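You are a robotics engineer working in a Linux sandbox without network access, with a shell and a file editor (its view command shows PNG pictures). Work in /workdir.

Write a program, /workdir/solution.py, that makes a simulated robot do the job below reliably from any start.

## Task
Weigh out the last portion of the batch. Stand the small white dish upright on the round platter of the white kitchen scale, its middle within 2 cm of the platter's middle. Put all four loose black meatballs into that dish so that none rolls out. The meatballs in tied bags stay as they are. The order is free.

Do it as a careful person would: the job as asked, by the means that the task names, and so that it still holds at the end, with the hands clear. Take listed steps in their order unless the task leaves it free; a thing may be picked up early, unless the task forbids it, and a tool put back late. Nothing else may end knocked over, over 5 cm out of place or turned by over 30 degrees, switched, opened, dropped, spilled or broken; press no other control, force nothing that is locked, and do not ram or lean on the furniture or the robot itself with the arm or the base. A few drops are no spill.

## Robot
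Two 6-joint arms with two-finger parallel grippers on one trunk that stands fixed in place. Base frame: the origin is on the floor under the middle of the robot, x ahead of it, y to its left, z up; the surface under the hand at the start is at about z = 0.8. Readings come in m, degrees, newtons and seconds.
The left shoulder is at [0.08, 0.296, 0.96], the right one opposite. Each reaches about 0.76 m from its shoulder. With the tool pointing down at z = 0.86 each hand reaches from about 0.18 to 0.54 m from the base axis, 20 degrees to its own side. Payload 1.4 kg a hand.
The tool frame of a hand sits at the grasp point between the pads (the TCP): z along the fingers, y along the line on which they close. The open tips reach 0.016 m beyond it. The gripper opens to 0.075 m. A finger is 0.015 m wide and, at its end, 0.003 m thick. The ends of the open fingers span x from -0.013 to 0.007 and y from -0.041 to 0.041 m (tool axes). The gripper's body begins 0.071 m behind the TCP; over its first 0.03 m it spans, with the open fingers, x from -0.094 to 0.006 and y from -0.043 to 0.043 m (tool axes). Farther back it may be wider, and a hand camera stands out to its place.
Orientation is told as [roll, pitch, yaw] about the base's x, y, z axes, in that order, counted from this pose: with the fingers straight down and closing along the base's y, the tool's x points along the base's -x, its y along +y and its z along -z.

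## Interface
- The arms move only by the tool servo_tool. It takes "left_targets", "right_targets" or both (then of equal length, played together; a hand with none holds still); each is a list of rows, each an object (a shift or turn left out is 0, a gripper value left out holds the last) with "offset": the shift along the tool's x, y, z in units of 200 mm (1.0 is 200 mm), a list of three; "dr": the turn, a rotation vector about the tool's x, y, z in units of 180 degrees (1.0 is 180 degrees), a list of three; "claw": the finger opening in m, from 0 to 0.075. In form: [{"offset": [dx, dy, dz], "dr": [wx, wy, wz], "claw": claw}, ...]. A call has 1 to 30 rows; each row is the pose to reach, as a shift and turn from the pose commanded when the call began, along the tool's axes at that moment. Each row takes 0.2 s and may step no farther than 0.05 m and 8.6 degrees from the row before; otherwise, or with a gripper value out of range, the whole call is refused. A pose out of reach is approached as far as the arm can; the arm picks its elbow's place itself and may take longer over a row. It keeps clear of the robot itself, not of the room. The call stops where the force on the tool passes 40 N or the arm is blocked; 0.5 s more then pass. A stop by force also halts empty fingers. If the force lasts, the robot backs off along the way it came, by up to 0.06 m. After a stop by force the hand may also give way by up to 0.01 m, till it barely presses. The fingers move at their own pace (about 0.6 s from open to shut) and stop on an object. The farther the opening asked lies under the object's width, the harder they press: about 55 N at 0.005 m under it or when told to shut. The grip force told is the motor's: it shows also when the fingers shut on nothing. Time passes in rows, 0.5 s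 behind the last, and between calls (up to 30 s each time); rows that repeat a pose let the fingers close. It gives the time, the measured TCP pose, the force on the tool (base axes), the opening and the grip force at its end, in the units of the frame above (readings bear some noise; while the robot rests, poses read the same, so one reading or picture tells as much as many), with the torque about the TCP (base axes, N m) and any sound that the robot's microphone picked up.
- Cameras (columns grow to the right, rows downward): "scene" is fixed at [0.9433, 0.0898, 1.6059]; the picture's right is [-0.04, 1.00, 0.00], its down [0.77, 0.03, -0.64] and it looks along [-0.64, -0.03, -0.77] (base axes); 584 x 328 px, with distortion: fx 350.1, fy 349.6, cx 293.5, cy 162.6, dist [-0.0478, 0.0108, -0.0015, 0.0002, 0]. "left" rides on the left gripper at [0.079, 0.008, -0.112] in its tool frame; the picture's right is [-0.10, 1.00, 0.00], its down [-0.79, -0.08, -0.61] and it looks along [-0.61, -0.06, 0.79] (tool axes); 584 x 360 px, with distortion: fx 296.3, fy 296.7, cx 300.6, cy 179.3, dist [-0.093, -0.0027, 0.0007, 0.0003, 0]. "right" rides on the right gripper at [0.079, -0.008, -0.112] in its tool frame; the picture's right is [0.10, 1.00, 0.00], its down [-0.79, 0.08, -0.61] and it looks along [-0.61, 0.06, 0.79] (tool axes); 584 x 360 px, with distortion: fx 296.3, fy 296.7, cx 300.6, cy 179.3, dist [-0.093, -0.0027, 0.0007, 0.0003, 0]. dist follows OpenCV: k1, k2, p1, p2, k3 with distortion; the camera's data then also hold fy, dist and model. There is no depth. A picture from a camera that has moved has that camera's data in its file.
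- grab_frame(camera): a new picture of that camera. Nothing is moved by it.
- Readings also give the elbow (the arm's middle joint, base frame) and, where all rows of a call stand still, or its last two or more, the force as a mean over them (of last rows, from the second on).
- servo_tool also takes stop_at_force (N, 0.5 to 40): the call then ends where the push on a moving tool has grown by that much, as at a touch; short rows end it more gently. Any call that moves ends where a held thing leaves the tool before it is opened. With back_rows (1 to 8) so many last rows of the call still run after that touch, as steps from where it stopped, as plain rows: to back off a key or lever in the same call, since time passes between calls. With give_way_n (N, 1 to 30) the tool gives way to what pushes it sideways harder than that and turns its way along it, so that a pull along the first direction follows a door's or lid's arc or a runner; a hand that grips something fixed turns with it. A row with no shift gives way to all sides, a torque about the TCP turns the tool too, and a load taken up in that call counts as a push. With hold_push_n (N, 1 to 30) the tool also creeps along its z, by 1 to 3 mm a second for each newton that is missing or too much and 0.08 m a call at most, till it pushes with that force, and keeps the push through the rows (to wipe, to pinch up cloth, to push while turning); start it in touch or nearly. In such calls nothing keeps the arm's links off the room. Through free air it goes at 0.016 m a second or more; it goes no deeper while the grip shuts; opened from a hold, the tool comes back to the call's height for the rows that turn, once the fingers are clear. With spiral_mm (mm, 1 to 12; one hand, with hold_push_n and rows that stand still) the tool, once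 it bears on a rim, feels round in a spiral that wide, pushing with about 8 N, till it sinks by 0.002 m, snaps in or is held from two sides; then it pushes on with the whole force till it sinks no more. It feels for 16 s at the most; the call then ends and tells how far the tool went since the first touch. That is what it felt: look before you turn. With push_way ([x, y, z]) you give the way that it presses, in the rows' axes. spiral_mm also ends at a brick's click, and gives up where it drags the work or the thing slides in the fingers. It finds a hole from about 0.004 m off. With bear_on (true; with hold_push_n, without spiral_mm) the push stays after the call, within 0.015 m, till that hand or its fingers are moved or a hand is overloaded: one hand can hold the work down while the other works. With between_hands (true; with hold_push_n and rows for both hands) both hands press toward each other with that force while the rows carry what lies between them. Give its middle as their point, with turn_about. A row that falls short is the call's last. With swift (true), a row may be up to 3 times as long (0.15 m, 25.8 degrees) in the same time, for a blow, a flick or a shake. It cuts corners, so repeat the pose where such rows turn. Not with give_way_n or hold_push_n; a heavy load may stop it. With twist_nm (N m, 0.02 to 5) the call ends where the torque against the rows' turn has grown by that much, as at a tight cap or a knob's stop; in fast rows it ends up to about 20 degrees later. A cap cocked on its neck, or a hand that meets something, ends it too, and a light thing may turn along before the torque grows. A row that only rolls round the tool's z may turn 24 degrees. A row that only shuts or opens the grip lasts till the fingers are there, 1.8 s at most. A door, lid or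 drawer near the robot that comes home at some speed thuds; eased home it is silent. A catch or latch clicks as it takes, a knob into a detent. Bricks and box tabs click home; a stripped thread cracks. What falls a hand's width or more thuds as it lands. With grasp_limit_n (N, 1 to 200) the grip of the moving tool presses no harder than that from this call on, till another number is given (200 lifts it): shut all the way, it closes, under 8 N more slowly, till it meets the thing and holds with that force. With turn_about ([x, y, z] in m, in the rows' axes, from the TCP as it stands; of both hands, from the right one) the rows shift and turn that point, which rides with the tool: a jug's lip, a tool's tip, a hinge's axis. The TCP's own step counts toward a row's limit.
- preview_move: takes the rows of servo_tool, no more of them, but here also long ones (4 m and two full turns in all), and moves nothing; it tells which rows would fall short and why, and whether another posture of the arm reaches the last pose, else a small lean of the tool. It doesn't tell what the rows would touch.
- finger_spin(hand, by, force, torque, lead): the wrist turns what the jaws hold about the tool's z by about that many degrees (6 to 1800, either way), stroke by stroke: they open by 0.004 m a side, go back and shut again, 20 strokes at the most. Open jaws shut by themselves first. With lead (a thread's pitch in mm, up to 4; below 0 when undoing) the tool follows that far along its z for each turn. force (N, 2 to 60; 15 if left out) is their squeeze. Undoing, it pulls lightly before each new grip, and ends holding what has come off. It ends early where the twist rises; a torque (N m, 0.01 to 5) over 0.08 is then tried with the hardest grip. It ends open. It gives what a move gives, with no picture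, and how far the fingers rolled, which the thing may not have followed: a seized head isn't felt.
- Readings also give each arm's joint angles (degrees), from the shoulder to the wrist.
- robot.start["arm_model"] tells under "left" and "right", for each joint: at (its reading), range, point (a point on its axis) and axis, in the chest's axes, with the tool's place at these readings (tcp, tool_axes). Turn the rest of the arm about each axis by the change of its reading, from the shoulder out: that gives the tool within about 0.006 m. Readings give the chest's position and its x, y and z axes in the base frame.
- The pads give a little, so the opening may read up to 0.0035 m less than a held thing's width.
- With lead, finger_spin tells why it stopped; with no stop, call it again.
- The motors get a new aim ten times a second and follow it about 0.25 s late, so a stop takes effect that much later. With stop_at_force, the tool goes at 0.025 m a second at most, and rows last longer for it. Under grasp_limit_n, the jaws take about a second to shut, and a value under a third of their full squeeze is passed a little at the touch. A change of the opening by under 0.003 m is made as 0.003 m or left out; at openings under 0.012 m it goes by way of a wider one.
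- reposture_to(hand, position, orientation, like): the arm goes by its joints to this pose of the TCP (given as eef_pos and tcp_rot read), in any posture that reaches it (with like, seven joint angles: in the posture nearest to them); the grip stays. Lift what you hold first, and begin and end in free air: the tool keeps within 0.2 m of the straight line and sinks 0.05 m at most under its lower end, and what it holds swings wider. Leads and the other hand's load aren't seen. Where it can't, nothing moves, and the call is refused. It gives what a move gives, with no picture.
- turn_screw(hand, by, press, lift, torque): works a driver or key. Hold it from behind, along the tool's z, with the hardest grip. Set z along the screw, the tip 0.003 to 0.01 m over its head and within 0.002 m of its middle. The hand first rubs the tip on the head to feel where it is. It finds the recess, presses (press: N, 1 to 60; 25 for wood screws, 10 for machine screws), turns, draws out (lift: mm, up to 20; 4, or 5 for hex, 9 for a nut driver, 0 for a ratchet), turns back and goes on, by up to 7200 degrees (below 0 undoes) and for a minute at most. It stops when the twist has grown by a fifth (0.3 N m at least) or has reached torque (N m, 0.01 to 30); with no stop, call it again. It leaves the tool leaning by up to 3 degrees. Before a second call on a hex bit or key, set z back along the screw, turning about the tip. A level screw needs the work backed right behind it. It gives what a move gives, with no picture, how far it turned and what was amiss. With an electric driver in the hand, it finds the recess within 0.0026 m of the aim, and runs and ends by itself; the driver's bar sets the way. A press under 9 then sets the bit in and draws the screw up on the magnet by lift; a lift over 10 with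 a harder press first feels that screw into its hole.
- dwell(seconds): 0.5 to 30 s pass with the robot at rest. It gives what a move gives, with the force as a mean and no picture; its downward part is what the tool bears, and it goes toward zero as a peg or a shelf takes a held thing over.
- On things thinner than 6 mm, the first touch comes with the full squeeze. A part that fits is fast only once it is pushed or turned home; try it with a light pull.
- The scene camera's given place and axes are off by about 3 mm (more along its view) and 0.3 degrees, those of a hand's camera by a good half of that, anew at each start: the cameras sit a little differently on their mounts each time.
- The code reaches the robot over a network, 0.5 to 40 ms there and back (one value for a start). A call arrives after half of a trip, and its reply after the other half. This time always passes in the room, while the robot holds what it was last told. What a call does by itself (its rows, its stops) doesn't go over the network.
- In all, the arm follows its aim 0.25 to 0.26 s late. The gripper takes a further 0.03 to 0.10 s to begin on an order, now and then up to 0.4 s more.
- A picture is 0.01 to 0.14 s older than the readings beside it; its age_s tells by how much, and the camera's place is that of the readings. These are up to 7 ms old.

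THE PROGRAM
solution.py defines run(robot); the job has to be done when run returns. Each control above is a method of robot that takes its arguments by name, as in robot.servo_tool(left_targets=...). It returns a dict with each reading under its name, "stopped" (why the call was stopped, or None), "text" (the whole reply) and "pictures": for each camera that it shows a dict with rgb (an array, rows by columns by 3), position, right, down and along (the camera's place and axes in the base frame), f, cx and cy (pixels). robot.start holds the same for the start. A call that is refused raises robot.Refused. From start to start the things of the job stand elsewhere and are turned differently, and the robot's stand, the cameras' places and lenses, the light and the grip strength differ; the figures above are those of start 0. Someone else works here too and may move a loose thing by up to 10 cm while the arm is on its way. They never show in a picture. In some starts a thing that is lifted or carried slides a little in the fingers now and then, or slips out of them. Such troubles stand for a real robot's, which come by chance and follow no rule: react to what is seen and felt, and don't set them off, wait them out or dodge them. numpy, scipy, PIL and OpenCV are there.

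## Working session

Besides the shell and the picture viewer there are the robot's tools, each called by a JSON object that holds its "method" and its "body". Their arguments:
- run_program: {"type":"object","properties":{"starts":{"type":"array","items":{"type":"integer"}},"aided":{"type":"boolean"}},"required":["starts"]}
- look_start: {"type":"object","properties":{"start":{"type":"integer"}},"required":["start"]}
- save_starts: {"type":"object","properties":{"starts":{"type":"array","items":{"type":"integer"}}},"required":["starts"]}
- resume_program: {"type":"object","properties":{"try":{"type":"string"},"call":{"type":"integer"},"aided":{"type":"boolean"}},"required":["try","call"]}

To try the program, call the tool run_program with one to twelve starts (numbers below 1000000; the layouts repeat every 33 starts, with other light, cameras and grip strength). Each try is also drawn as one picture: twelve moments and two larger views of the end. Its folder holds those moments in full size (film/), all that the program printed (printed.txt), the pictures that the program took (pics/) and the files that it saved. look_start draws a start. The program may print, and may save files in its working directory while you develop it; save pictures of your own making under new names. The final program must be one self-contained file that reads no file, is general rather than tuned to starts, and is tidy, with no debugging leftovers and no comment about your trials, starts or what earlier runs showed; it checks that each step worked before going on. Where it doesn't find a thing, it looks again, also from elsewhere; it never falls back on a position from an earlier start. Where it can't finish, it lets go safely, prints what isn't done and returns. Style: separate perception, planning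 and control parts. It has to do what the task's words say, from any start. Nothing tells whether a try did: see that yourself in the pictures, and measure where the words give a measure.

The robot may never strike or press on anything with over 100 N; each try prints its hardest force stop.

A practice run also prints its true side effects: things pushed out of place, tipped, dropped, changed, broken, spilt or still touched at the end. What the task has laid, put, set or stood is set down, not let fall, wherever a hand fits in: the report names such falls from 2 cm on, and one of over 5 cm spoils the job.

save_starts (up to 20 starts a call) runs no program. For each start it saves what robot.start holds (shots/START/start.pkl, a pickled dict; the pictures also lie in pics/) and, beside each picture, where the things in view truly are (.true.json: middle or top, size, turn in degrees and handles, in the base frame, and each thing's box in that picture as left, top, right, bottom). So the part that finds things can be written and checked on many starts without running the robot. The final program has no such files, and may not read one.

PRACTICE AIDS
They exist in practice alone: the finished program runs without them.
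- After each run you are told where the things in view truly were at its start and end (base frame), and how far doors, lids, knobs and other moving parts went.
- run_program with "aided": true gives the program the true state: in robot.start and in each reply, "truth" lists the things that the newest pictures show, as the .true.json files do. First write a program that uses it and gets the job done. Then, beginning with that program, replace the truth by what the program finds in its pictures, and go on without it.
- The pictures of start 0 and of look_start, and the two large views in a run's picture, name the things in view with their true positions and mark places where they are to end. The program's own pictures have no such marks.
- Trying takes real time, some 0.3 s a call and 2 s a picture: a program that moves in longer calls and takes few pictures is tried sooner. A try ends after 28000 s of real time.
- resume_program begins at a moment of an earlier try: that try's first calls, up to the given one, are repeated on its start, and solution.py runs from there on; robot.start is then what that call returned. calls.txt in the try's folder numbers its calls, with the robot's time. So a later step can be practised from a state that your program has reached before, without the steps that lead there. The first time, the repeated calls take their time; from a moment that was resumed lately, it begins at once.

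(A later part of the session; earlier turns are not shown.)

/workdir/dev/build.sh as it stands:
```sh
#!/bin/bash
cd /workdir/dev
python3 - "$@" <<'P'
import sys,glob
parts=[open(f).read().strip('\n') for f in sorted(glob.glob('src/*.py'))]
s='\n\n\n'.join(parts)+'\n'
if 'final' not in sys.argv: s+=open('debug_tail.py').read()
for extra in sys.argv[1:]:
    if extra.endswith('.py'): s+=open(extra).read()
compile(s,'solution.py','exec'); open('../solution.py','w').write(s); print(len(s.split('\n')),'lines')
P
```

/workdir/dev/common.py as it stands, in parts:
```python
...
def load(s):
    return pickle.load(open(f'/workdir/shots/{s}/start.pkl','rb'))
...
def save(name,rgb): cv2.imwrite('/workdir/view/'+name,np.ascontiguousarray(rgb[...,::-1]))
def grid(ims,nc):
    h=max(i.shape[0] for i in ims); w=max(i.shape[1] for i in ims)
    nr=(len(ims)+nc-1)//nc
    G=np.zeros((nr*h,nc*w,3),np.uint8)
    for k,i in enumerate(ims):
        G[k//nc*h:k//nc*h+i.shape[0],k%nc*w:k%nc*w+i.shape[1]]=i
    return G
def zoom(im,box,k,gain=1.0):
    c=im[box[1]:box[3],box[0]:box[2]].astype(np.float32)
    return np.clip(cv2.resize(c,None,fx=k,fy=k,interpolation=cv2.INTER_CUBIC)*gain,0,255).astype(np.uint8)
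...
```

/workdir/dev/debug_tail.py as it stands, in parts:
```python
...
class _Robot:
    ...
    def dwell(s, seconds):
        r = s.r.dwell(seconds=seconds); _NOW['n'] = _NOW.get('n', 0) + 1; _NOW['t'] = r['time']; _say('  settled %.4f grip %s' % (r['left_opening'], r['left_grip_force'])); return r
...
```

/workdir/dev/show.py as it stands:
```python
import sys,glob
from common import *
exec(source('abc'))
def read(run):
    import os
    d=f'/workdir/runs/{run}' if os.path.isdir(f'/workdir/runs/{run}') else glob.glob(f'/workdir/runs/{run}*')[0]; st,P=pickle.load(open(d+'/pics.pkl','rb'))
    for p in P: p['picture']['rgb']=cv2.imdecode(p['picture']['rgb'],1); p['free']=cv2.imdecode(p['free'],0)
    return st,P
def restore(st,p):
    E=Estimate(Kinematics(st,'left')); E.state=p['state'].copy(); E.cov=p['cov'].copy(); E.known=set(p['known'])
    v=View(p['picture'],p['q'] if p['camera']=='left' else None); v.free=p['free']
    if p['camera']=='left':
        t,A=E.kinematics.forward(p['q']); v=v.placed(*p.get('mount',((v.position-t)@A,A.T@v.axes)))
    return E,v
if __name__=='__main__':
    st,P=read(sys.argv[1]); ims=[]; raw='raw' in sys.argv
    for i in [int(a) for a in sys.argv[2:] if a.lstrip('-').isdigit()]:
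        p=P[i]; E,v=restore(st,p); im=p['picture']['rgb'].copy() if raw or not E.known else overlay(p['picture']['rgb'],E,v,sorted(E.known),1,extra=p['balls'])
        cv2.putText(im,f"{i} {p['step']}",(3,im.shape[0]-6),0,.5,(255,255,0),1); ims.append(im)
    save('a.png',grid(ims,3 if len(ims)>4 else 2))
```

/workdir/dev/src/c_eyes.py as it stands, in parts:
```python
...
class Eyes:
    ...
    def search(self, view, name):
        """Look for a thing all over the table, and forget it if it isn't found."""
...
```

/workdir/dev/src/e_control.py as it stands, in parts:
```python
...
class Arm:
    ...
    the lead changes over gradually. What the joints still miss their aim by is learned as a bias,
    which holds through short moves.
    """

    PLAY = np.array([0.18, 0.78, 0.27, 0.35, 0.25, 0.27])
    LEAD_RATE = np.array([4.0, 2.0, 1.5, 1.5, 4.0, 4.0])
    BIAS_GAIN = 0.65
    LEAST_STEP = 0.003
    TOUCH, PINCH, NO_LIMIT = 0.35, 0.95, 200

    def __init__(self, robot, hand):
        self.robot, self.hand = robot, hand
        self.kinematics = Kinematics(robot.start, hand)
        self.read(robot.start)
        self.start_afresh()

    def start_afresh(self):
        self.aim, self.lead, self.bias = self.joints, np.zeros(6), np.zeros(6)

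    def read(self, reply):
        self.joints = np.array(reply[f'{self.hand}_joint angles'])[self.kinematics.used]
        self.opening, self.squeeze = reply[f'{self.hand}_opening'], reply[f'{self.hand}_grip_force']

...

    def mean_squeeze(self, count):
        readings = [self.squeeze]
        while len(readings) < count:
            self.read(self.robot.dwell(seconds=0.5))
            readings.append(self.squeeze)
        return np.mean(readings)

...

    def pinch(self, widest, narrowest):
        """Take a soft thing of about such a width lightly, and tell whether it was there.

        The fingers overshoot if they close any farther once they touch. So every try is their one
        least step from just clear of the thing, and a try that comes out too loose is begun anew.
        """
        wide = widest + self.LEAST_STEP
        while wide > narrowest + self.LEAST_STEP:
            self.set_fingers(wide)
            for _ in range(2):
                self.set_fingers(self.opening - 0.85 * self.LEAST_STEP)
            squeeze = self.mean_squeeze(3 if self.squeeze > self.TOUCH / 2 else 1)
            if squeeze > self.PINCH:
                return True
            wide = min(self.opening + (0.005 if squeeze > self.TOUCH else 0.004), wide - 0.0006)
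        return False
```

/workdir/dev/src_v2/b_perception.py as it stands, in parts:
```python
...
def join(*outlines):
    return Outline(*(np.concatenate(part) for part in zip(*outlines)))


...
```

{"method": "resume_program", "body": {"try": "010_start7", "call": 64, "aided": true}}

```text
start 7: the program ran to its end; ended at 104 s after 1 calls; force stops 0; side effects: meatball is still touched; picture: runs/063_start7/film.png
truly, at the start (base frame, m): dip dish middle [0.35, 0.117, 0.815], turned -142.0 degrees; scale platter middle [0.465, -0.08, 0.834], turned -90.0 degrees; black meatball middle [0.546, 0.17, 0.814], turned -14.0 degrees; black meatball middle [0.575, 0.115, 0.814], turned -173.0 degrees; black meatball middle [0.539, 0.229, 0.814], turned 145.0 degrees; black meatball middle [0.588, 0.226, 0.815], turned -56.0 degrees; power key middle [0.349, -0.092, 0.828], slid to -0.0 (shut 0.0, open 0.001); tare key middle [0.349, -0.114, 0.828], slid to -0.0 (shut 0.0, open 0.001); light key middle [0.349, -0.136, 0.828], slid to -0.0 (shut 0.0, open 0.001); kitchen scale middle [0.43, -0.08, 0.816], turned -90.0 degrees; steel tray middle [0.659, 0.18, 0.825], turned -93.0 degrees
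truly, at the end (base frame, m): dip dish middle [0.465, -0.083, 0.853], turned -94.0 degrees; scale platter middle [0.465, -0.08, 0.834], turned -90.0 degrees; black meatball middle [0.546, 0.17, 0.814], turned -14.0 degrees; black meatball middle [0.456, -0.098, 0.881], turned 148.0 degrees; black meatball middle [0.539, 0.229, 0.814], turned 145.0 degrees; black meatball middle [0.485, -0.09, 0.859], turned -85.0 degrees; kitchen scale middle [0.43, -0.08, 0.816], turned -90.0 degrees; power key middle [0.349, -0.092, 0.828], slid to -0.0 (shut 0.0, open 0.001); tare key middle [0.349, -0.114, 0.828], slid to -0.0 (shut 0.0, open 0.001); light key middle [0.349, -0.136, 0.828], slid to -0.0 (shut 0.0, open 0.001); open plastic bag middle [0.703, -0.13, 0.833]; tied meatball bag middle [0.662, -0.267, 0.839], turned -90.0 degrees; tied meatball bag middle [0.734, -0.266, 0.835], turned -93.0 degrees; steel tray middle [0.659, 0.18, 0.824], turned -93.0 degrees; zip bag of flour middle [0.543, -0.53, 0.828], turned -76.0 degrees; zip bag of flour middle [0.551, -0.536, 0.82], turned -83.0 degrees
truly, parts that move: power key slides from 0 (shut) to 1 (open) mm: -0 at the start, -0 to -0 on the way, -0 at the end; tare key slides from 0 (shut) to 1 (open) mm: -0 at the start, -0 to -0 on the way, -0 at the end; light key slides from 0 (shut) to 1 (open) mm: -0 at the start, -0 to -0 on the way, -0 at the end
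```

{"method": "resume_program", "body": {"try": "010_start7", "call": 109, "aided": true}}

```text
start 7: the program ran to its end; ended at 180 s after 1 calls; force stops 0; side effects: meatball is still touched; picture: runs/064_start7/film.png
truly, at the start (base frame, m): dip dish middle [0.35, 0.117, 0.815], turned -142.0 degrees; scale platter middle [0.465, -0.08, 0.834], turned -90.0 degrees; black meatball middle [0.546, 0.17, 0.814], turned -14.0 degrees; black meatball middle [0.575, 0.115, 0.814], turned -173.0 degrees; black meatball middle [0.539, 0.229, 0.814], turned 145.0 degrees; black meatball middle [0.588, 0.226, 0.815], turned -56.0 degrees; power key middle [0.349, -0.092, 0.828], slid to -0.0 (shut 0.0, open 0.001); tare key middle [0.349, -0.114, 0.828], slid to -0.0 (shut 0.0, open 0.001); light key middle [0.349, -0.136, 0.828], slid to -0.0 (shut 0.0, open 0.001); kitchen scale middle [0.43, -0.08, 0.816], turned -90.0 degrees; steel tray middle [0.659, 0.18, 0.825], turned -93.0 degrees
truly, at the end (base frame, m): dip dish middle [0.465, -0.083, 0.853], turned -94.0 degrees; scale platter middle [0.465, -0.08, 0.834], turned -90.0 degrees; black meatball middle [0.472, -0.067, 0.859], turned -110.0 degrees; black meatball middle [0.457, -0.095, 0.859], turned 157.0 degrees; black meatball middle [0.443, -0.064, 0.894], turned 97.0 degrees; black meatball middle [0.483, -0.094, 0.86], turned -72.0 degrees; kitchen scale middle [0.43, -0.08, 0.816], turned -90.0 degrees; power key middle [0.349, -0.092, 0.828], slid to -0.0 (shut 0.0, open 0.001); tare key middle [0.349, -0.114, 0.828], slid to -0.0 (shut 0.0, open 0.001); light key middle [0.349, -0.136, 0.828], slid to -0.0 (shut 0.0, open 0.001); open plastic bag middle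 [0.703, -0.13, 0.833]; tied meatball bag middle [0.662, -0.267, 0.839], turned -90.0 degrees; steel tray middle [0.659, 0.18, 0.824], turned -93.0 degrees; zip bag of flour middle [0.543, -0.53, 0.828], turned -76.0 degrees; zip bag of flour middle [0.551, -0.536, 0.82], turned -83.0 degrees; tied meatball bag middle [0.734, -0.266, 0.835], turned -93.0 degrees
truly, parts that move: power key slides from 0 (shut) to 1 (open) mm: -0 at the start, -0 to -0 on the way, -0 at the end; tare key slides from 0 (shut) to 1 (open) mm: -0 at the start, -0 to -0 on the way, -0 at the end; light key slides from 0 (shut) to 1 (open) mm: -0 at the start, -0 to -0 on the way, -0 at the end
```

{"method": "resume_program", "body": {"try": "010_start7", "call": 114, "aided": true}}

```text
start 7: the program ran to its end; ended at 186 s after 1 calls; force stops 0; side effects: meatball was pushed out of place; picture: runs/065_start7/film.png
truly, at the start (base frame, m): dip dish middle [0.35, 0.117, 0.815], turned -142.0 degrees; scale platter middle [0.465, -0.08, 0.834], turned -90.0 degrees; black meatball middle [0.546, 0.17, 0.814], turned -14.0 degrees; black meatball middle [0.575, 0.115, 0.814], turned -173.0 degrees; black meatball middle [0.539, 0.229, 0.814], turned 145.0 degrees; black meatball middle [0.588, 0.226, 0.815], turned -56.0 degrees; power key middle [0.349, -0.092, 0.828], slid to -0.0 (shut 0.0, open 0.001); tare key middle [0.349, -0.114, 0.828], slid to -0.0 (shut 0.0, open 0.001); light key middle [0.349, -0.136, 0.828], slid to -0.0 (shut 0.0, open 0.001); kitchen scale middle [0.43, -0.08, 0.816], turned -90.0 degrees; steel tray middle [0.659, 0.18, 0.825], turned -93.0 degrees
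truly, at the end (base frame, m): dip dish middle [0.469, -0.081, 0.853], turned -99.0 degrees; scale platter middle [0.465, -0.08, 0.834], turned -90.0 degrees; black meatball middle [0.451, -0.07, 0.858], turned 100.0 degrees; black meatball middle [0.46, -0.095, 0.859], turned 155.0 degrees; black meatball middle [0.486, -0.095, 0.859], turned -78.0 degrees; black meatball middle [0.478, -0.066, 0.859], turned -115.0 degrees; kitchen scale middle [0.43, -0.08, 0.816], turned -90.0 degrees; power key middle [0.349, -0.092, 0.828], slid to -0.0 (shut 0.0, open 0.001); tare key middle [0.349, -0.114, 0.828], slid to -0.0 (shut 0.0, open 0.001); light key middle [0.349, -0.136, 0.828], slid to -0.0 (shut 0.0, open 0.001); open plastic bag middle [0.703, -0.13, 0.833]; tied meatball bag middle [0.662, -0.267, 0.839], turned -90.0 degrees; steel tray middle [0.659, 0.18, 0.824], turned -93.0 degrees; zip bag of flour middle [0.543, -0.53, 0.828], turned -76.0 degrees; zip bag of flour middle [0.551, -0.536, 0.82], turned -83.0 degrees; zip bag of flour middle [0.559, -0.542, 0.812], turned -93.0 degrees
truly, parts that move: power key slides from 0 (shut) to 1 (open) mm: -0 at the start, -0 to -0 on the way, -0 at the end; tare key slides from 0 (shut) to 1 (open) mm: -0 at the start, -0 to -0 on the way, -0 at the end; light key slides from 0 (shut) to 1 (open) mm: -0 at the start, -0 to -0 on the way, -0 at the end
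```

```bash
cd /workdir/dev && python3 - <<'E'
import pickle
for r in ('010_start7','057_start32','010_start25'):
    st,P=pickle.load(open(f'/workdir/runs/{r}/pics.pkl','rb'))
    T=[p['truth'] for p in P if p['camera']=='scene'][-1]
    print(r)
    for b in T['black meatball']+T['dip dish']: print('  ',{k:v for k,v in b.items() if k not in('name','box')})
E
grep -n "==\|SETBACK\|claw\|LANDED\|MISSED" ../runs/010_start25/dbg.txt | cut -c1-120 | tail -48
```

```text
010_start7
   {'centre': [0.451, -0.07, 0.858], 'size': [0.028, 0.024, 0.026], 'yaw': 100.0, 'tilt': 50, 'foot_top_z': [0.836, 0.881]}
   {'centre': [0.46, -0.095, 0.859], 'size': [0.029, 0.023, 0.026], 'yaw': 155.0, 'tilt': 45, 'foot_top_z': [0.837, 0.881]}
   {'centre': [0.486, -0.095, 0.859], 'size': [0.027, 0.025, 0.026], 'yaw': -78.0, 'tilt': 0, 'foot_top_z': [0.846, 0.872]}
   {'centre': [0.478, -0.066, 0.859], 'size': [0.029, 0.026, 0.026], 'yaw': -115.0, 'tilt': 40, 'foot_top_z': [0.838, 0.88]}
   {'centre': [0.469, -0.081, 0.853], 'size': [0.085, 0.083, 0.03], 'yaw': -99.0, 'tilt': 0, 'foot_top_z': [0.838, 0.868]}
057_start32
   {'centre': [0.481, -0.067, 0.86], 'size': [0.028, 0.024, 0.026], 'yaw': 38.0, 'tilt': 13, 'foot_top_z': [0.844, 0.876]}
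   {'centre': [0.463, -0.105, 0.858], 'size': [0.029, 0.023, 0.026], 'yaw': 133.0, 'tilt': 49, 'foot_top_z': [0.84, 0.877]}
   {'centre': [0.486, -0.092, 0.859], 'size': [0.027, 0.025, 0.026], 'yaw': -59.0, 'tilt': 46, 'foot_top_z': [0.839, 0.878]}
   {'centre': [0.455, -0.078, 0.859], 'size': [0.029, 0.026, 0.026], 'yaw': -24.0, 'tilt': 0, 'foot_top_z': [0.846, 0.872]}
   {'centre': [0.47, -0.085, 0.853], 'size': [0.085, 0.083, 0.03], 'yaw': 56.0, 'tilt': 0, 'foot_top_z': [0.838, 0.868]}
010_start25
   {'centre': [0.578, -0.067, 0.859], 'size': [0.028, 0.024, 0.026], 'yaw': -171.0, 'tilt': 0, 'foot_top_z': [0.846, 0.872]}
   {'centre': [0.58, -0.09, 0.859], 'size': [0.029, 0.023, 0.026], 'yaw': -156.0, 'tilt': 45, 'foot_top_z': [0.837, 0.881]}
   {'centre': [0.554, -0.101, 0.86], 'size': [0.027, 0.025, 0.026], 'yaw': -157.0, 'tilt': 34, 'foot_top_z': [0.84, 0.88]}
   {'centre': [0.547, -0.069, 0.859], 'size': [0.029, 0.026, 0.026], 'yaw': -48.0, 'tilt': 0, 'foot_top_z': [0.846, 0.872]}
   {'centre': [0.562, -0.08, 0.853], 'size': [0.085, 0.083, 0.03], 'yaw': 152.0, 'tilt': 0, 'foot_top_z': [0.838, 0.868]}
27:  23.5   claw 0.020 -> 0.0200 grip 0.0
29:  24.9 == survey call 16
31:  29.1   claw 0.075 -> 0.0750 grip 0.0
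36:  29.1 == take_dish call 20
38:  33.3   claw 0.028 -> 0.0271 grip 0.1
47:  41.8   LANDED [-0.6  1.2 -1.2] ang 0.3 F [4.5, -4.0, -0.8]
48:  44.1   claw 0.000 -> 0.0044 grip 33.0
52:  45.5 == stand_dish call 31
63:  57.5   LANDED [ 0.6  1.8 -1.1] ang 0.2 F [-6.2, 4.5, -2.2]
64:  58.4   claw 0.020 -> 0.0205 grip 0.0
66:  60.5 == survey call 40
68:  66.1   claw 0.075 -> 0.0746 grip 0.0
73:  66.1 == take_ball call 44
75:  71.5   claw 0.038 -> 0.0396 grip 0.0
84:  83.2   LANDED [0.6 1.  1.8] ang 0.3 F [-2.5, 1.3, 1.8]
85:  85.2   claw 0.000 -> 0.0222 grip 6.4
87:  87.5 == serve_ball call 54
96:  96.1   LANDED [ 0.1 -0.6  0.5] ang 1.1 F [-3.9, 4.3, 0.3]
97:  97.2   claw 0.030 -> 0.0304 grip 0.1
99:  99.6 == survey call 62
101: 104.8   claw 0.075 -> 0.0750 grip 0.0
106: 104.8 == take_ball call 66
108: 109.3   claw 0.044 -> 0.0440 grip 0.0
118: 119.5   LANDED [-0.7  0.7 -1.2] ang 0.3 F [-15.7, 4.1, -0.6]
119: 121.9   claw 0.000 -> 0.0202 grip 7.4
121: 124.5 == serve_ball call 77
129: 136.7   LANDED [-0.7  0.8  1.6] ang 1.0 F [-6.6, 5.3, 0.1]
130: 137.6   claw 0.028 -> 0.0282 grip 0.1
132: 139.8 == survey call 84
134: 145.1   claw 0.075 -> 0.0744 grip 0.0
139: 145.1 == take_ball call 88
141: 151.7   claw 0.038 -> 0.0374 grip 0.1
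152: 163.7   LANDED [-0.8 -0.5  0.6] ang 0.7 F [-5.6, 0.7, 0.5]
153: 165.4   claw 0.000 -> 0.0224 grip 2.9
155: 167.8 == serve_ball call 100
163: 179.3   LANDED [-0.2 -1.   0.5] ang 0.8 F [-1.2, 0.5, 0.8]
164: 180.2   claw 0.030 -> 0.0308 grip 0.0
166: 182.8 == survey call 107
168: 187.3   claw 0.075 -> 0.0750 grip 0.1
173: 187.3 == take_ball call 111
175: 192.3   claw 0.044 -> 0.0451 grip 0.0
184: 202.8   LANDED [-0.6 -0.1 -1. ] ang 0.2 F [-9.2, 1.3, -0.6]
185: 205.1   claw 0.000 -> 0.0209 grip 7.1
187: 207.7 == serve_ball call 121
195: 219.0   LANDED [-0.9  0.4  1.2] ang 1.2 F [0.6, 0.3, 1.1]
196: 220.2   claw 0.029 -> 0.0290 grip 0.1
198: 222.7 == survey call 128
200: 227.7   claw 0.075 -> 0.0750 grip 0.0
```

{"method": "resume_program", "body": {"try": "010_start7", "call": 112, "aided": true}}

```text
start 7: the program ran to its end; ended at 183 s after 1 calls; force stops 0; side effects: meatball is still touched; meatball is still touched; picture: runs/066_start7/film.png
truly, at the start (base frame, m): dip dish middle [0.35, 0.117, 0.815], turned -142.0 degrees; scale platter middle [0.465, -0.08, 0.834], turned -90.0 degrees; black meatball middle [0.546, 0.17, 0.814], turned -14.0 degrees; black meatball middle [0.575, 0.115, 0.814], turned -173.0 degrees; black meatball middle [0.539, 0.229, 0.814], turned 145.0 degrees; black meatball middle [0.588, 0.226, 0.815], turned -56.0 degrees; power key middle [0.349, -0.092, 0.828], slid to -0.0 (shut 0.0, open 0.001); tare key middle [0.349, -0.114, 0.828], slid to -0.0 (shut 0.0, open 0.001); light key middle [0.349, -0.136, 0.828], slid to -0.0 (shut 0.0, open 0.001); kitchen scale middle [0.43, -0.08, 0.816], turned -90.0 degrees; steel tray middle [0.659, 0.18, 0.825], turned -93.0 degrees
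truly, at the end (base frame, m): dip dish middle [0.465, -0.083, 0.853], turned -95.0 degrees; scale platter middle [0.465, -0.08, 0.834], turned -90.0 degrees; black meatball middle [0.473, -0.068, 0.859], turned -110.0 degrees; black meatball middle [0.457, -0.095, 0.859], turned 157.0 degrees; black meatball middle [0.454, -0.075, 0.88], turned 97.0 degrees; black meatball middle [0.483, -0.095, 0.859], turned -74.0 degrees; kitchen scale middle [0.43, -0.08, 0.816], turned -90.0 degrees; power key middle [0.349, -0.092, 0.828], slid to -0.0 (shut 0.0, open 0.001); tare key middle [0.349, -0.114, 0.828], slid to -0.0 (shut 0.0, open 0.001); light key middle [0.349, -0.136, 0.828], slid to -0.0 (shut 0.0, open 0.001); open plastic bag middle [0.703, -0.13, 0.833]; tied meatball bag middle [0.662, -0.267, 0.839], turned -90.0 degrees; steel tray middle [0.659, 0.18, 0.824], turned -93.0 degrees; zip bag of flour middle [0.543, -0.53, 0.828], turned -76.0 degrees; tied meatball bag middle [0.734, -0.266, 0.835], turned -93.0 degrees; zip bag of flour middle [0.551, -0.536, 0.82], turned -83.0 degrees
truly, parts that move: power key slides from 0 (shut) to 1 (open) mm: -0 at the start, -0 to -0 on the way, -0 at the end; tare key slides from 0 (shut) to 1 (open) mm: -0 at the start, -0 to -0 on the way, -0 at the end; light key slides from 0 (shut) to 1 (open) mm: -0 at the start, -0 to -0 on the way, -0 at the end
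```

{"method": "resume_program", "body": {"try": "057_start32", "call": 172, "aided": true}}

```text
start 32: the program ran to its end; ended at 233 s after 1 calls; force stops 0; side effects: meatball was pushed out of place; meatball is still touched; picture: runs/067_start32/film.png
truly, at the start (base frame, m): dip dish middle [0.344, 0.16, 0.815], turned 142.0 degrees; scale platter middle [0.465, -0.08, 0.834], turned -90.0 degrees; black meatball middle [0.546, 0.17, 0.814], turned -14.0 degrees; black meatball middle [0.575, 0.115, 0.814], turned -173.0 degrees; black meatball middle [0.539, 0.229, 0.814], turned 145.0 degrees; black meatball middle [0.588, 0.226, 0.815], turned -56.0 degrees; light key middle [0.349, -0.136, 0.828], slid to -0.0 (shut 0.0, open 0.001); tare key middle [0.349, -0.114, 0.828], slid to -0.0 (shut 0.0, open 0.001); power key middle [0.349, -0.092, 0.828], slid to -0.0 (shut 0.0, open 0.001); kitchen scale middle [0.43, -0.08, 0.816], turned -90.0 degrees; tied meatball bag middle [0.662, -0.267, 0.839], turned -90.0 degrees; zip bag of flour middle [0.543, -0.53, 0.828], turned -76.0 degrees; zip bag of flour middle [0.551, -0.536, 0.82], turned -83.0 degrees; zip bag of flour middle [0.559, -0.542, 0.812], turned -93.0 degrees; pack of plastic bags middle [0.669, -0.413, 0.811], turned -92.0 degrees; zip bag of flour middle [0.567, -0.546, 0.804], turned -86.0 degrees
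truly, at the end (base frame, m): dip dish middle [0.469, -0.083, 0.853], turned 54.0 degrees; scale platter middle [0.465, -0.08, 0.834], turned -90.0 degrees; black meatball middle [0.477, -0.067, 0.86], turned 41.0 degrees; black meatball middle [0.461, -0.103, 0.858], turned 130.0 degrees; black meatball middle [0.484, -0.091, 0.859], turned -61.0 degrees; black meatball middle [0.438, -0.067, 0.926], turned -24.0 degrees; kitchen scale middle [0.43, -0.08, 0.816], turned -90.0 degrees; power key middle [0.349, -0.092, 0.828], slid to -0.0 (shut 0.0, open 0.001); tare key middle [0.349, -0.114, 0.828], slid to -0.0 (shut 0.0, open 0.001); light key middle [0.349, -0.136, 0.828], slid to -0.0 (shut 0.0, open 0.001); open plastic bag middle [0.703, -0.13, 0.833]; tied meatball bag middle [0.662, -0.267, 0.839], turned -90.0 degrees; zip bag of flour middle [0.543, -0.53, 0.828], turned -76.0 degrees; steel tray middle [0.659, 0.18, 0.824], turned -93.0 degrees; zip bag of flour middle [0.551, -0.536, 0.82], turned -83.0 degrees; zip bag of flour middle [0.559, -0.542, 0.812], turned -93.0 degrees
truly, parts that move: light key slides from 0 (shut) to 1 (open) mm: -0 at the start, -0 to -0 on the way, -0 at the end; tare key slides from 0 (shut) to 1 (open) mm: -0 at the start, -0 to -0 on the way, -0 at the end; power key slides from 0 (shut) to 1 (open) mm: -0 at the start, -0 to -0 on the way, -0 at the end
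```

```bash
cd /workdir && cat > solution.py <<'E'
def run(robot):
    t = robot.start['time']
    if 230 < t < 234:
        r = robot.servo_tool(left_targets=[{'claw': 0.0}], grasp_limit_n=5)
        r = robot.dwell(seconds=1.0)
        print(r['left_opening'], r['left_grip_force'])
    else:
        robot.dwell(seconds=30.0)
E
```

```text
(no output)
```

{"method": "resume_program", "body": {"try": "057_start32", "call": 172, "aided": true}}

```text
start 32: the program ran to its end; ended at 235 s after 2 calls; force stops 0; side effects: meatball was pushed out of place; picture: runs/068_start32/film.png
truly, at the start (base frame, m): dip dish middle [0.344, 0.16, 0.815], turned 142.0 degrees; scale platter middle [0.465, -0.08, 0.834], turned -90.0 degrees; black meatball middle [0.546, 0.17, 0.814], turned -14.0 degrees; black meatball middle [0.575, 0.115, 0.814], turned -173.0 degrees; black meatball middle [0.539, 0.229, 0.814], turned 145.0 degrees; black meatball middle [0.588, 0.226, 0.815], turned -56.0 degrees; light key middle [0.349, -0.136, 0.828], slid to -0.0 (shut 0.0, open 0.001); tare key middle [0.349, -0.114, 0.828], slid to -0.0 (shut 0.0, open 0.001); power key middle [0.349, -0.092, 0.828], slid to -0.0 (shut 0.0, open 0.001); kitchen scale middle [0.43, -0.08, 0.816], turned -90.0 degrees; tied meatball bag middle [0.662, -0.267, 0.839], turned -90.0 degrees; zip bag of flour middle [0.543, -0.53, 0.828], turned -76.0 degrees; zip bag of flour middle [0.551, -0.536, 0.82], turned -83.0 degrees; zip bag of flour middle [0.559, -0.542, 0.812], turned -93.0 degrees; pack of plastic bags middle [0.669, -0.413, 0.811], turned -92.0 degrees; zip bag of flour middle [0.567, -0.546, 0.804], turned -86.0 degrees
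truly, at the end (base frame, m): dip dish middle [0.469, -0.083, 0.853], turned 54.0 degrees; scale platter middle [0.465, -0.08, 0.834], turned -90.0 degrees; black meatball middle [0.477, -0.067, 0.86], turned 41.0 degrees; black meatball middle [0.461, -0.103, 0.859], turned 130.0 degrees; black meatball middle [0.484, -0.091, 0.859], turned -60.0 degrees; black meatball middle [0.448, -0.081, 0.859], turned 5.0 degrees; kitchen scale middle [0.43, -0.08, 0.816], turned -90.0 degrees; power key middle [0.349, -0.092, 0.828], slid to -0.0 (shut 0.0, open 0.001); tare key middle [0.349, -0.114, 0.828], slid to -0.0 (shut 0.0, open 0.001); light key middle [0.349, -0.136, 0.828], slid to -0.0 (shut 0.0, open 0.001); open plastic bag middle [0.703, -0.13, 0.833]; tied meatball bag middle [0.662, -0.267, 0.839], turned -90.0 degrees; zip bag of flour middle [0.543, -0.53, 0.828], turned -76.0 degrees; steel tray middle [0.659, 0.18, 0.824], turned -93.0 degrees; zip bag of flour middle [0.551, -0.536, 0.82], turned -83.0 degrees; zip bag of flour middle [0.559, -0.542, 0.812], turned -93.0 degrees
truly, parts that move: light key slides from 0 (shut) to 1 (open) mm: -0 at the start, -0 to -0 on the way, -0 at the end; tare key slides from 0 (shut) to 1 (open) mm: -0 at the start, -0 to -0 on the way, -0 at the end; power key slides from 0 (shut) to 1 (open) mm: -0 at the start, -0 to -0 on the way, -0 at the end
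0.0 42.3
```

{"method": "resume_program", "body": {"try": "010_start7", "call": 109, "aided": true}}

```text
start 7: the program ran to its end; ended at 209 s after 1 calls; force stops 0; side effects: meatball is still touched; picture: runs/069_start7/film.png
truly, at the start (base frame, m): dip dish middle [0.35, 0.117, 0.815], turned -142.0 degrees; scale platter middle [0.465, -0.08, 0.834], turned -90.0 degrees; black meatball middle [0.546, 0.17, 0.814], turned -14.0 degrees; black meatball middle [0.575, 0.115, 0.814], turned -173.0 degrees; black meatball middle [0.539, 0.229, 0.814], turned 145.0 degrees; black meatball middle [0.588, 0.226, 0.815], turned -56.0 degrees; power key middle [0.349, -0.092, 0.828], slid to -0.0 (shut 0.0, open 0.001); tare key middle [0.349, -0.114, 0.828], slid to -0.0 (shut 0.0, open 0.001); light key middle [0.349, -0.136, 0.828], slid to -0.0 (shut 0.0, open 0.001); kitchen scale middle [0.43, -0.08, 0.816], turned -90.0 degrees; steel tray middle [0.659, 0.18, 0.825], turned -93.0 degrees
truly, at the end (base frame, m): dip dish middle [0.465, -0.083, 0.853], turned -94.0 degrees; scale platter middle [0.465, -0.08, 0.834], turned -90.0 degrees; black meatball middle [0.472, -0.067, 0.859], turned -110.0 degrees; black meatball middle [0.457, -0.095, 0.859], turned 157.0 degrees; black meatball middle [0.444, -0.066, 0.895], turned 97.0 degrees; black meatball middle [0.483, -0.094, 0.86], turned -72.0 degrees; kitchen scale middle [0.43, -0.08, 0.816], turned -90.0 degrees; power key middle [0.349, -0.092, 0.828], slid to -0.0 (shut 0.0, open 0.001); tare key middle [0.349, -0.114, 0.828], slid to -0.0 (shut 0.0, open 0.001); light key middle [0.349, -0.136, 0.828], slid to -0.0 (shut 0.0, open 0.001); open plastic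 bag middle [0.703, -0.13, 0.833]; tied meatball bag middle [0.662, -0.267, 0.839], turned -90.0 degrees; steel tray middle [0.659, 0.18, 0.824], turned -93.0 degrees; zip bag of flour middle [0.543, -0.53, 0.828], turned -76.0 degrees; zip bag of flour middle [0.551, -0.536, 0.82], turned -83.0 degrees; tied meatball bag middle [0.734, -0.266, 0.835], turned -93.0 degrees
truly, parts that move: power key slides from 0 (shut) to 1 (open) mm: -0 at the start, -0 to -0 on the way, -0 at the end; tare key slides from 0 (shut) to 1 (open) mm: -0 at the start, -0 to -0 on the way, -0 at the end; light key slides from 0 (shut) to 1 (open) mm: -0 at the start, -0 to -0 on the way, -0 at the end
```

```bash
cd /workdir/dev && python3 - <<'E'
import re
p='src/e_control.py'; s=open(p).read()
old=s[s.index('    def mean_squeeze'):s.index('    def pinch')]
new='''    def mean_squeeze(self, *limits):
        """The grip force, averaged over as many readings as it takes to tell it from these limits."""
        readings = [self.squeeze]
        while len(readings) < 2 or (len(readings) < 8 and self.SQUEEZE_DOUBT / np.sqrt(len(readings))
                                    > np.abs(np.mean(readings) - limits).min() / np.clip(max(readings), 0.25, 1)):
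            self.read(self.robot.dwell(seconds=0.5))
            readings.append(self.squeeze)
        return np.mean(readings)

    def grips(self):
        """Whether the fingers press on something."""
        return self.squeeze > 2 * self.TOUCH or self.mean_squeeze(self.TOUCH) > 0.75 * self.TOUCH

'''
s=s.replace(old,new)
s=s.replace("self.mean_squeeze(3 if self.squeeze > self.TOUCH / 2 else 1)","self.mean_squeeze(self.TOUCH, self.PINCH)")
s=s.replace("    TOUCH, PINCH, NO_LIMIT = 0.35, 0.95, 200\n","    TOUCH, PINCH, NO_LIMIT = 0.35, 0.95, 200\n    SQUEEZE_DOUBT = 0.8\n")
open(p,'w').write(s)
E
./build.sh
```

```text
1453 lines
```

{"method": "run_program", "body": {"starts": [7,25,32], "aided": true}}

```text
start 7: the program ran to its end; ended at 268 s after 205 calls; force stops 0; side effects: none; picture: runs/070_start7/film.png
truly, at the start (base frame, m): dip dish middle [0.35, 0.117, 0.815], turned -142.0 degrees; scale platter middle [0.465, -0.08, 0.834], turned -90.0 degrees; black meatball middle [0.546, 0.17, 0.814], turned -14.0 degrees; black meatball middle [0.575, 0.115, 0.814], turned -173.0 degrees; black meatball middle [0.539, 0.229, 0.814], turned 145.0 degrees; black meatball middle [0.588, 0.226, 0.815], turned -56.0 degrees; power key middle [0.349, -0.092, 0.828], slid to -0.0 (shut 0.0, open 0.001); tare key middle [0.349, -0.114, 0.828], slid to -0.0 (shut 0.0, open 0.001); light key middle [0.349, -0.136, 0.828], slid to -0.0 (shut 0.0, open 0.001); kitchen scale middle [0.43, -0.08, 0.816], turned -90.0 degrees; steel tray middle [0.659, 0.18, 0.825], turned -93.0 degrees
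truly, at the end (base frame, m): dip dish middle [0.465, -0.083, 0.853], turned -95.0 degrees; scale platter middle [0.465, -0.08, 0.834], turned -90.0 degrees; black meatball middle [0.48, -0.073, 0.859], turned 45.0 degrees; black meatball middle [0.456, -0.094, 0.859], turned 145.0 degrees; black meatball middle [0.447, -0.07, 0.86], turned 93.0 degrees; black meatball middle [0.481, -0.097, 0.859], turned -122.0 degrees; power key middle [0.349, -0.092, 0.828], slid to -0.0 (shut 0.0, open 0.001); light key middle [0.349, -0.136, 0.828], slid to -0.0 (shut 0.0, open 0.001); kitchen scale middle [0.43, -0.08, 0.816], turned -90.0 degrees; tare key middle [0.349, -0.114, 0.828], slid to -0.0 (shut 0.0, open 0.001); zip bag of flour middle [0.543, -0.53, 0.828], turned -76.0 degrees; zip bag of flour middle [0.551, -0.536, 0.82], turned -83.0 degrees; steel tray middle [0.659, 0.18, 0.824], turned -93.0 degrees; zip bag of flour middle [0.559, -0.542, 0.812], turned -93.0 degrees; pack of plastic bags middle [0.669, -0.413, 0.811], turned -92.0 degrees; tied meatball bag middle [0.662, -0.267, 0.839], turned -90.0 degrees
truly, parts that move: power key slides from 0 (shut) to 1 (open) mm: -0 at the start, -0 to -0 on the way, -0 at the end; tare key slides from 0 (shut) to 1 (open) mm: -0 at the start, -0 to -0 on the way, -0 at the end; light key slides from 0 (shut) to 1 (open) mm: -0 at the start, -0 to -0 on the way, -0 at the end
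Done: the dish stands on the platter with all the meatballs.

start 25: the program ran to its end; ended at 293 s after 217 calls; force stops 0; side effects: none; picture: runs/070_start25/film.png
truly, at the start (base frame, m): dip dish middle [0.471, 0.198, 0.815], turned -85.0 degrees; scale platter middle [0.565, -0.08, 0.834], turned -90.0 degrees; black meatball middle [0.646, 0.17, 0.814], turned -14.0 degrees; black meatball middle [0.675, 0.115, 0.814], turned -173.0 degrees; black meatball middle [0.639, 0.229, 0.814], turned 145.0 degrees; black meatball middle [0.688, 0.226, 0.815], turned -56.0 degrees; light key middle [0.449, -0.136, 0.828], slid to -0.0 (shut 0.0, open 0.001); tare key middle [0.449, -0.114, 0.828], slid to -0.0 (shut 0.0, open 0.001); power key middle [0.449, -0.092, 0.828], slid to -0.0 (shut 0.0, open 0.001); kitchen scale middle [0.53, -0.08, 0.816], turned -90.0 degrees; zip bag of flour middle [0.643, -0.53, 0.828], turned -76.0 degrees; zip bag of flour middle [0.651, -0.536, 0.82], turned -83.0 degrees; zip bag of flour middle [0.659, -0.542, 0.812], turned -93.0 degrees; zip bag of flour middle [0.667, -0.546, 0.804], turned -86.0 degrees; tied meatball bag middle [0.762, -0.267, 0.839], turned -90.0 degrees; pack of plastic bags middle [0.769, -0.413, 0.811], turned -92.0 degrees
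truly, at the end (base frame, m): dip dish middle [0.56, -0.077, 0.853], turned 163.0 degrees; scale platter middle [0.565, -0.08, 0.834], turned -90.0 degrees; black meatball middle [0.572, -0.062, 0.859], turned 13.0 degrees; black meatball middle [0.543, -0.066, 0.859], turned -162.0 degrees; black meatball middle [0.554, -0.098, 0.86], turned 34.0 degrees; black meatball middle [0.578, -0.088, 0.859], turned -78.0 degrees; power key middle [0.449, -0.092, 0.828], slid to -0.0 (shut 0.0, open 0.001); tare key middle [0.449, -0.114, 0.828], slid to -0.0 (shut 0.0, open 0.001); kitchen scale middle [0.53, -0.08, 0.816], turned -90.0 degrees; light key middle [0.449, -0.136, 0.828], slid to -0.0 (shut 0.0, open 0.001); zip bag of flour middle [0.643, -0.53, 0.828], turned -76.0 degrees; zip bag of flour middle [0.651, -0.536, 0.82], turned -83.0 degrees; steel tray middle [0.759, 0.18, 0.824], turned -93.0 degrees
truly, parts that move: light key slides from 0 (shut) to 1 (open) mm: -0 at the start, -0 to -0 on the way, -0 at the end; tare key slides from 0 (shut) to 1 (open) mm: -0 at the start, -0 to -0 on the way, -0 at the end; power key slides from 0 (shut) to 1 (open) mm: -0 at the start, -0 to -0 on the way, -0 at the end
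Done: the dish stands on the platter with all the meatballs.

start 32: the program ran to its end; ended at 267 s after 211 calls; force stops 0; side effects: none; picture: runs/070_start32/film.png
truly, at the start (base frame, m): dip dish middle [0.344, 0.16, 0.815], turned 142.0 degrees; scale platter middle [0.465, -0.08, 0.834], turned -90.0 degrees; black meatball middle [0.546, 0.17, 0.814], turned -14.0 degrees; black meatball middle [0.575, 0.115, 0.814], turned -173.0 degrees; black meatball middle [0.539, 0.229, 0.814], turned 145.0 degrees; black meatball middle [0.588, 0.226, 0.815], turned -56.0 degrees; light key middle [0.349, -0.136, 0.828], slid to -0.0 (shut 0.0, open 0.001); tare key middle [0.349, -0.114, 0.828], slid to -0.0 (shut 0.0, open 0.001); power key middle [0.349, -0.092, 0.828], slid to -0.0 (shut 0.0, open 0.001); kitchen scale middle [0.43, -0.08, 0.816], turned -90.0 degrees; tied meatball bag middle [0.662, -0.267, 0.839], turned -90.0 degrees; zip bag of flour middle [0.543, -0.53, 0.828], turned -76.0 degrees; zip bag of flour middle [0.551, -0.536, 0.82], turned -83.0 degrees; zip bag of flour middle [0.559, -0.542, 0.812], turned -93.0 degrees; pack of plastic bags middle [0.669, -0.413, 0.811], turned -92.0 degrees; zip bag of flour middle [0.567, -0.546, 0.804], turned -86.0 degrees
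truly, at the end (base frame, m): dip dish middle [0.469, -0.084, 0.853], turned 55.0 degrees; scale platter middle [0.465, -0.08, 0.834], turned -90.0 degrees; black meatball middle [0.486, -0.083, 0.859], turned 18.0 degrees; black meatball middle [0.468, -0.102, 0.858], turned -165.0 degrees; black meatball middle [0.468, -0.067, 0.86], turned 53.0 degrees; black meatball middle [0.449, -0.086, 0.857], turned -135.0 degrees; light key middle [0.349, -0.136, 0.828], slid to -0.0 (shut 0.0, open 0.001); power key middle [0.349, -0.092, 0.828], slid to -0.0 (shut 0.0, open 0.001); kitchen scale middle [0.43, -0.08, 0.816], turned -90.0 degrees; tare key middle [0.349, -0.114, 0.828], slid to -0.0 (shut 0.0, open 0.001); zip bag of flour middle [0.543, -0.53, 0.828], turned -76.0 degrees; zip bag of flour middle [0.551, -0.536, 0.82], turned -83.0 degrees; zip bag of flour middle [0.559, -0.542, 0.812], turned -93.0 degrees; steel tray middle [0.659, 0.18, 0.824], turned -93.0 degrees; pack of plastic bags middle [0.669, -0.413, 0.811], turned -92.0 degrees
truly, parts that move: light key slides from 0 (shut) to 1 (open) mm: -0 at the start, -0 to -0 on the way, -0 at the end; tare key slides from 0 (shut) to 1 (open) mm: -0 at the start, -0 to -0 on the way, -0 at the end; power key slides from 0 (shut) to 1 (open) mm: -0 at the start, -0 to -0 on the way, -0 at the end
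Done: the dish stands on the platter with all the meatballs.
```

```bash
cd /workdir/dev && cat > t_seq.py <<'E'
import glob,re,sys,numpy as np
for d in sorted(glob.glob(f'/workdir/runs/{sys.argv[1]}*')):
    L=open(d+'/dbg.txt').read().split('\n')
    for i,l in enumerate(L):
        if 'PINCHED True' in l:
            j=i-1; seq=[]
            while 'settled' in L[j] or 'claw' in L[j]: j-=1
            for m in L[j+1:i]:
                w=m.split()
                seq.append((' %.1f:'%(float(w[4])*1e3) if 'claw' in m else ',')+w[-1])
            v=[]
            for m in L[i+1:]:
                if ' claw ' in m: break
                x=re.search(r'(?:sq|grip) ([\d.]+)',m)
                if x: v.append(float(x.group(1)))
            if np.mean(v)<float(sys.argv[2]): print(d.split('/')[-1],''.join(seq[-9:]),'>',v)
E
python3 t_seq.py 057 1.0; python3 t_seq.py 070 1.1; python3 t_sq.py 070
```

```text
057_start23  28.0:0.0 32.0:0.0 29.0:0.1 26.0:0.1 30.0:0.0 27.0:0.1 24.2:1.3,0.9,0.7 > [1.4, 1.1, 0.6, 0.8, 1.2, 0.3, 0.5, 0.2, 0.7]
057_start26  31.0:0.0 27.8:1.1,0.6,0.5 32.9:0.1 30.0:0.1 27.1:1.4,1.1,1.3 > [0.8, 0.7, 1.4, 0.5, 0.7, 0.8, 0.2, 1.2, 0.4, 1.1, 1.0]
057_start27  34.0:0.1 31.1:0.0 28.1:0.9,1.1,1.5 > [0.4, 0.2, 0.9, 1.1, 0.6, 1.1, 1.0, 0.8, 0.8]
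057_start28  27.8:0.0 31.9:0.0 28.7:0.0 25.8:0.0 29.9:0.0 26.7:0.0 24.1:1.4,0.8,0.8 > [1.1, 0.4, 0.9, 0.7, 0.9, 0.5, 0.9]
057_start28  27.8:0.1 31.6:0.1 28.7:0.1 25.8:0.1 29.6:0.0 26.7:0.1 23.8:1.1,0.5,1.5 > [1.2, 0.5, 1.1, 0.8, 0.4, 0.6, 1.1, 0.9, 0.9, 0.5, 1.3, 0.4]
057_start29  27.0:0.0 24.1:0.5,0.7,0.9 29.3:0.0 26.2:0.1 23.4:1.0,1.1,1.7 > [1.1, 1.2, 1.1, 1.2, 0.6, 0.5, 1.0]
057_start31  33.8:0.0 31.0:0.1 28.1:1.0,1.1,0.9 > [1.1, 0.4, 0.7, 1.0, 0.7, 0.6, 0.4, 0.8, 1.2, 1.2]
057_start32  28.1:0.0 32.0:0.0 29.1:0.2 26.0:0.0 29.9:0.0 27.0:0.0 24.2:1.3,0.9,1.1 > [0.4, 0.4, 1.5, 0.7, 0.9, 0.8, 0.9, 0.5, 0.6, 1.5, 0.8]
070_start25  30.1:0.1 27.3:0.1 24.4:0.7,0.8,1.1,1.6,1.1,1.9,1.9 > [0.6, 1.1, 1.4, 1.1, 1.1, 1.2]
070_start25  27.1:0.1 24.2:1.2,0.8,0.8,1.1,1.0,1.2,1.3,0.8 > [0.2, 0.9, 0.8, 0.9, 1.0, 1.1, 1.2, 0.6, 0.9]
070_start32  27.0:0.0 24.2:0.2,0.9,0.9,1.0,1.2,1.2,1.0,1.3 > [0.5, 0.3, 0.8, 0.7, 0.8, 1.0, 1.0, 0.2, 0.7, 0.8, 0.8, 0.7, 0.8, 0.7, 0.9, 1.1]
070_start25 24.4: 1.47>1.46(sd0.23) | 26.2: 1.11>1.14(sd0.33) | 24.4: 1.30>1.08(sd0.24) | 24.2: 1.03>0.84(sd0.28)
070_start32 23.4: 1.29>1.20(sd0.19) | 27.0: 1.18>1.20(sd0.14) | 24.2: 0.96>0.74(sd0.23) | 23.4: 1.60>1.44(sd0.24)
070_start7 25.2: 1.16>1.46(sd0.29) | 27.4: 1.28>1.17(sd0.32) | 24.5: 1.40>1.82(sd0.27) | 24.1: 1.15>1.44(sd0.21)
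```

```bash
cd /workdir && cat > solution.py <<'E'
def run(robot):
    robot.dwell(seconds=1.0)
E
```

```text
(no output)
```

{"method": "resume_program", "body": {"try": "057_start32", "call": 169, "aided": true}}

```text
start 32: the program ran to its end; ended at 227 s after 1 calls; force stops 0; side effects: meatball is still touched; picture: runs/071_start32/film.png
truly, at the start (base frame, m): dip dish middle [0.344, 0.16, 0.815], turned 142.0 degrees; scale platter middle [0.465, -0.08, 0.834], turned -90.0 degrees; black meatball middle [0.546, 0.17, 0.814], turned -14.0 degrees; black meatball middle [0.575, 0.115, 0.814], turned -173.0 degrees; black meatball middle [0.539, 0.229, 0.814], turned 145.0 degrees; black meatball middle [0.588, 0.226, 0.815], turned -56.0 degrees; light key middle [0.349, -0.136, 0.828], slid to -0.0 (shut 0.0, open 0.001); tare key middle [0.349, -0.114, 0.828], slid to -0.0 (shut 0.0, open 0.001); power key middle [0.349, -0.092, 0.828], slid to -0.0 (shut 0.0, open 0.001); kitchen scale middle [0.43, -0.08, 0.816], turned -90.0 degrees; tied meatball bag middle [0.662, -0.267, 0.839], turned -90.0 degrees; zip bag of flour middle [0.543, -0.53, 0.828], turned -76.0 degrees; zip bag of flour middle [0.551, -0.536, 0.82], turned -83.0 degrees; zip bag of flour middle [0.559, -0.542, 0.812], turned -93.0 degrees; pack of plastic bags middle [0.669, -0.413, 0.811], turned -92.0 degrees; zip bag of flour middle [0.567, -0.546, 0.804], turned -86.0 degrees
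truly, at the end (base frame, m): dip dish middle [0.469, -0.083, 0.853], turned 54.0 degrees; scale platter middle [0.465, -0.08, 0.834], turned -90.0 degrees; black meatball middle [0.477, -0.067, 0.86], turned 41.0 degrees; black meatball middle [0.461, -0.103, 0.858], turned 130.0 degrees; black meatball middle [0.484, -0.091, 0.859], turned -61.0 degrees; black meatball middle [0.541, 0.17, 0.857], turned -13.0 degrees; steel tray middle [0.659, 0.18, 0.824], turned -93.0 degrees; kitchen scale middle [0.43, -0.08, 0.816], turned -90.0 degrees; power key middle [0.349, -0.092, 0.828], slid to -0.0 (shut 0.0, open 0.001); light key middle [0.349, -0.136, 0.828], slid to -0.0 (shut 0.0, open 0.001); tare key middle [0.349, -0.114, 0.828], slid to -0.0 (shut 0.0, open 0.001); open plastic bag middle [0.703, -0.13, 0.833]; zip bag of flour middle [0.543, -0.53, 0.828], turned -76.0 degrees; soy sauce bottle middle [0.874, 0.058, 0.881], turned -65.0 degrees; vermicelli pack middle [0.894, 0.198, 0.828], turned -87.0 degrees; zip bag of flour middle [0.551, -0.536, 0.82], turned -83.0 degrees
truly, parts that move: light key slides from 0 (shut) to 1 (open) mm: -0 at the start, -0 to -0 on the way, -0 at the end; tare key slides from 0 (shut) to 1 (open) mm: -0 at the start, -0 to -0 on the way, -0 at the end; power key slides from 0 (shut) to 1 (open) mm: -0 at the start, -0 to -0 on the way, -0 at the end
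```

```bash
cd /workdir/dev && python3 - <<'E'
from show import *
ims=[]
for run,ids in (('057_start32',(10,16,27,34)),('057_start28',None),('057_start23',None)):
    st,P=read(run)
    if ids is None: ids=[i for i,p in enumerate(P) if p['step']=='serve_ball' and P[i-1]['step']!='serve_ball']
    for i in ids:
        im=zoom(P[i]['picture']['rgb'],(220,130,380,270),2,1.6); cv2.putText(im,f'{run[-2:]} #{i}',(3,14),0,.5,(255,255,0),1); ims.append(im)
save('a.png',grid(ims,4))
E
```

```text
(no output)
```

View /workdir/view/a.png

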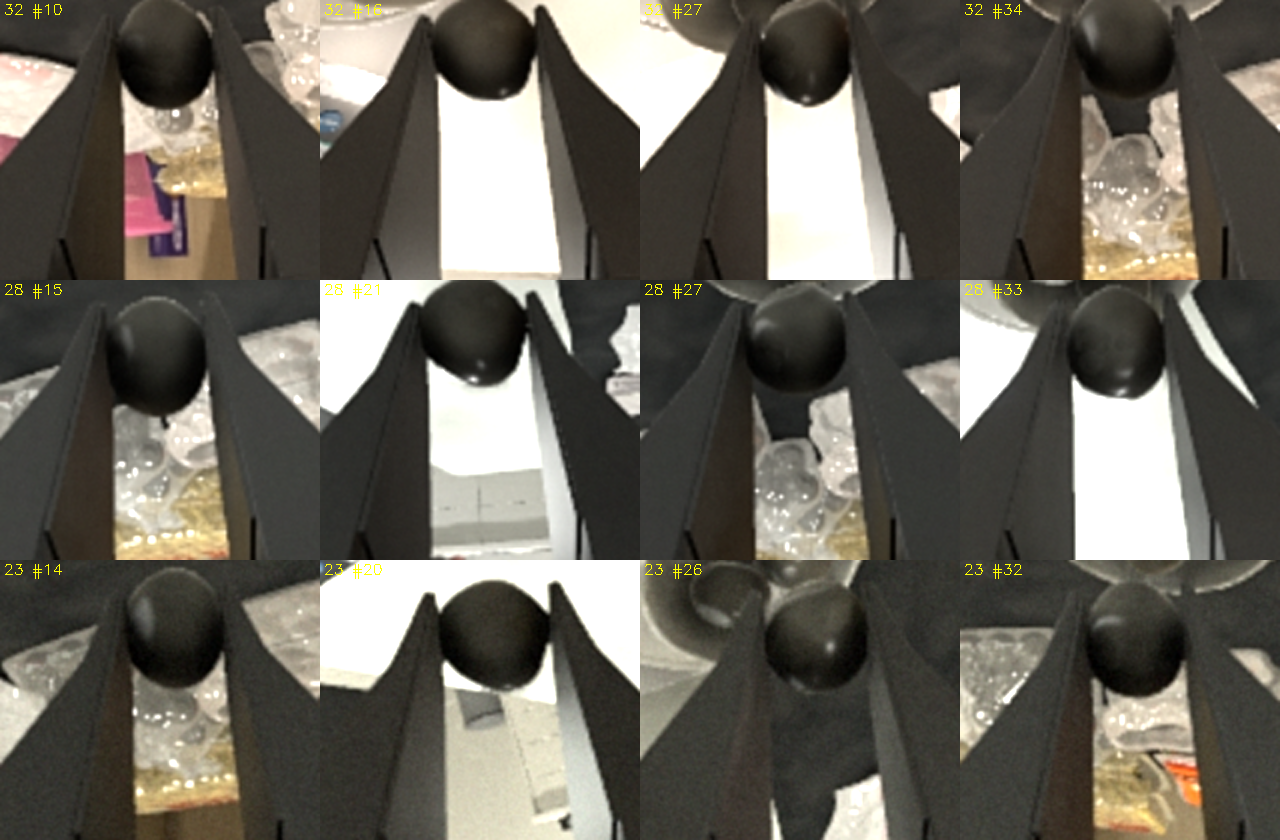

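```bash
cd /workdir && cat > solution.py <<'E'
def run(robot):
    t = robot.start['time']
    if t > 200:
        r = robot.servo_tool(left_targets=[{'offset': [0.05 * k / 8, 0, -0.25 * k / 8]} for k in range(1, 9)])
        print(r['left_eef_pos'], r['left_grip_force'], [robot.dwell(seconds=0.5)['left_grip_force'] for _ in range(8)])
    else:
        r = robot.servo_tool(left_targets=[{'claw': 0.029}])
        robot.dwell(seconds=1.0)
E
```

```text
(no output)
```

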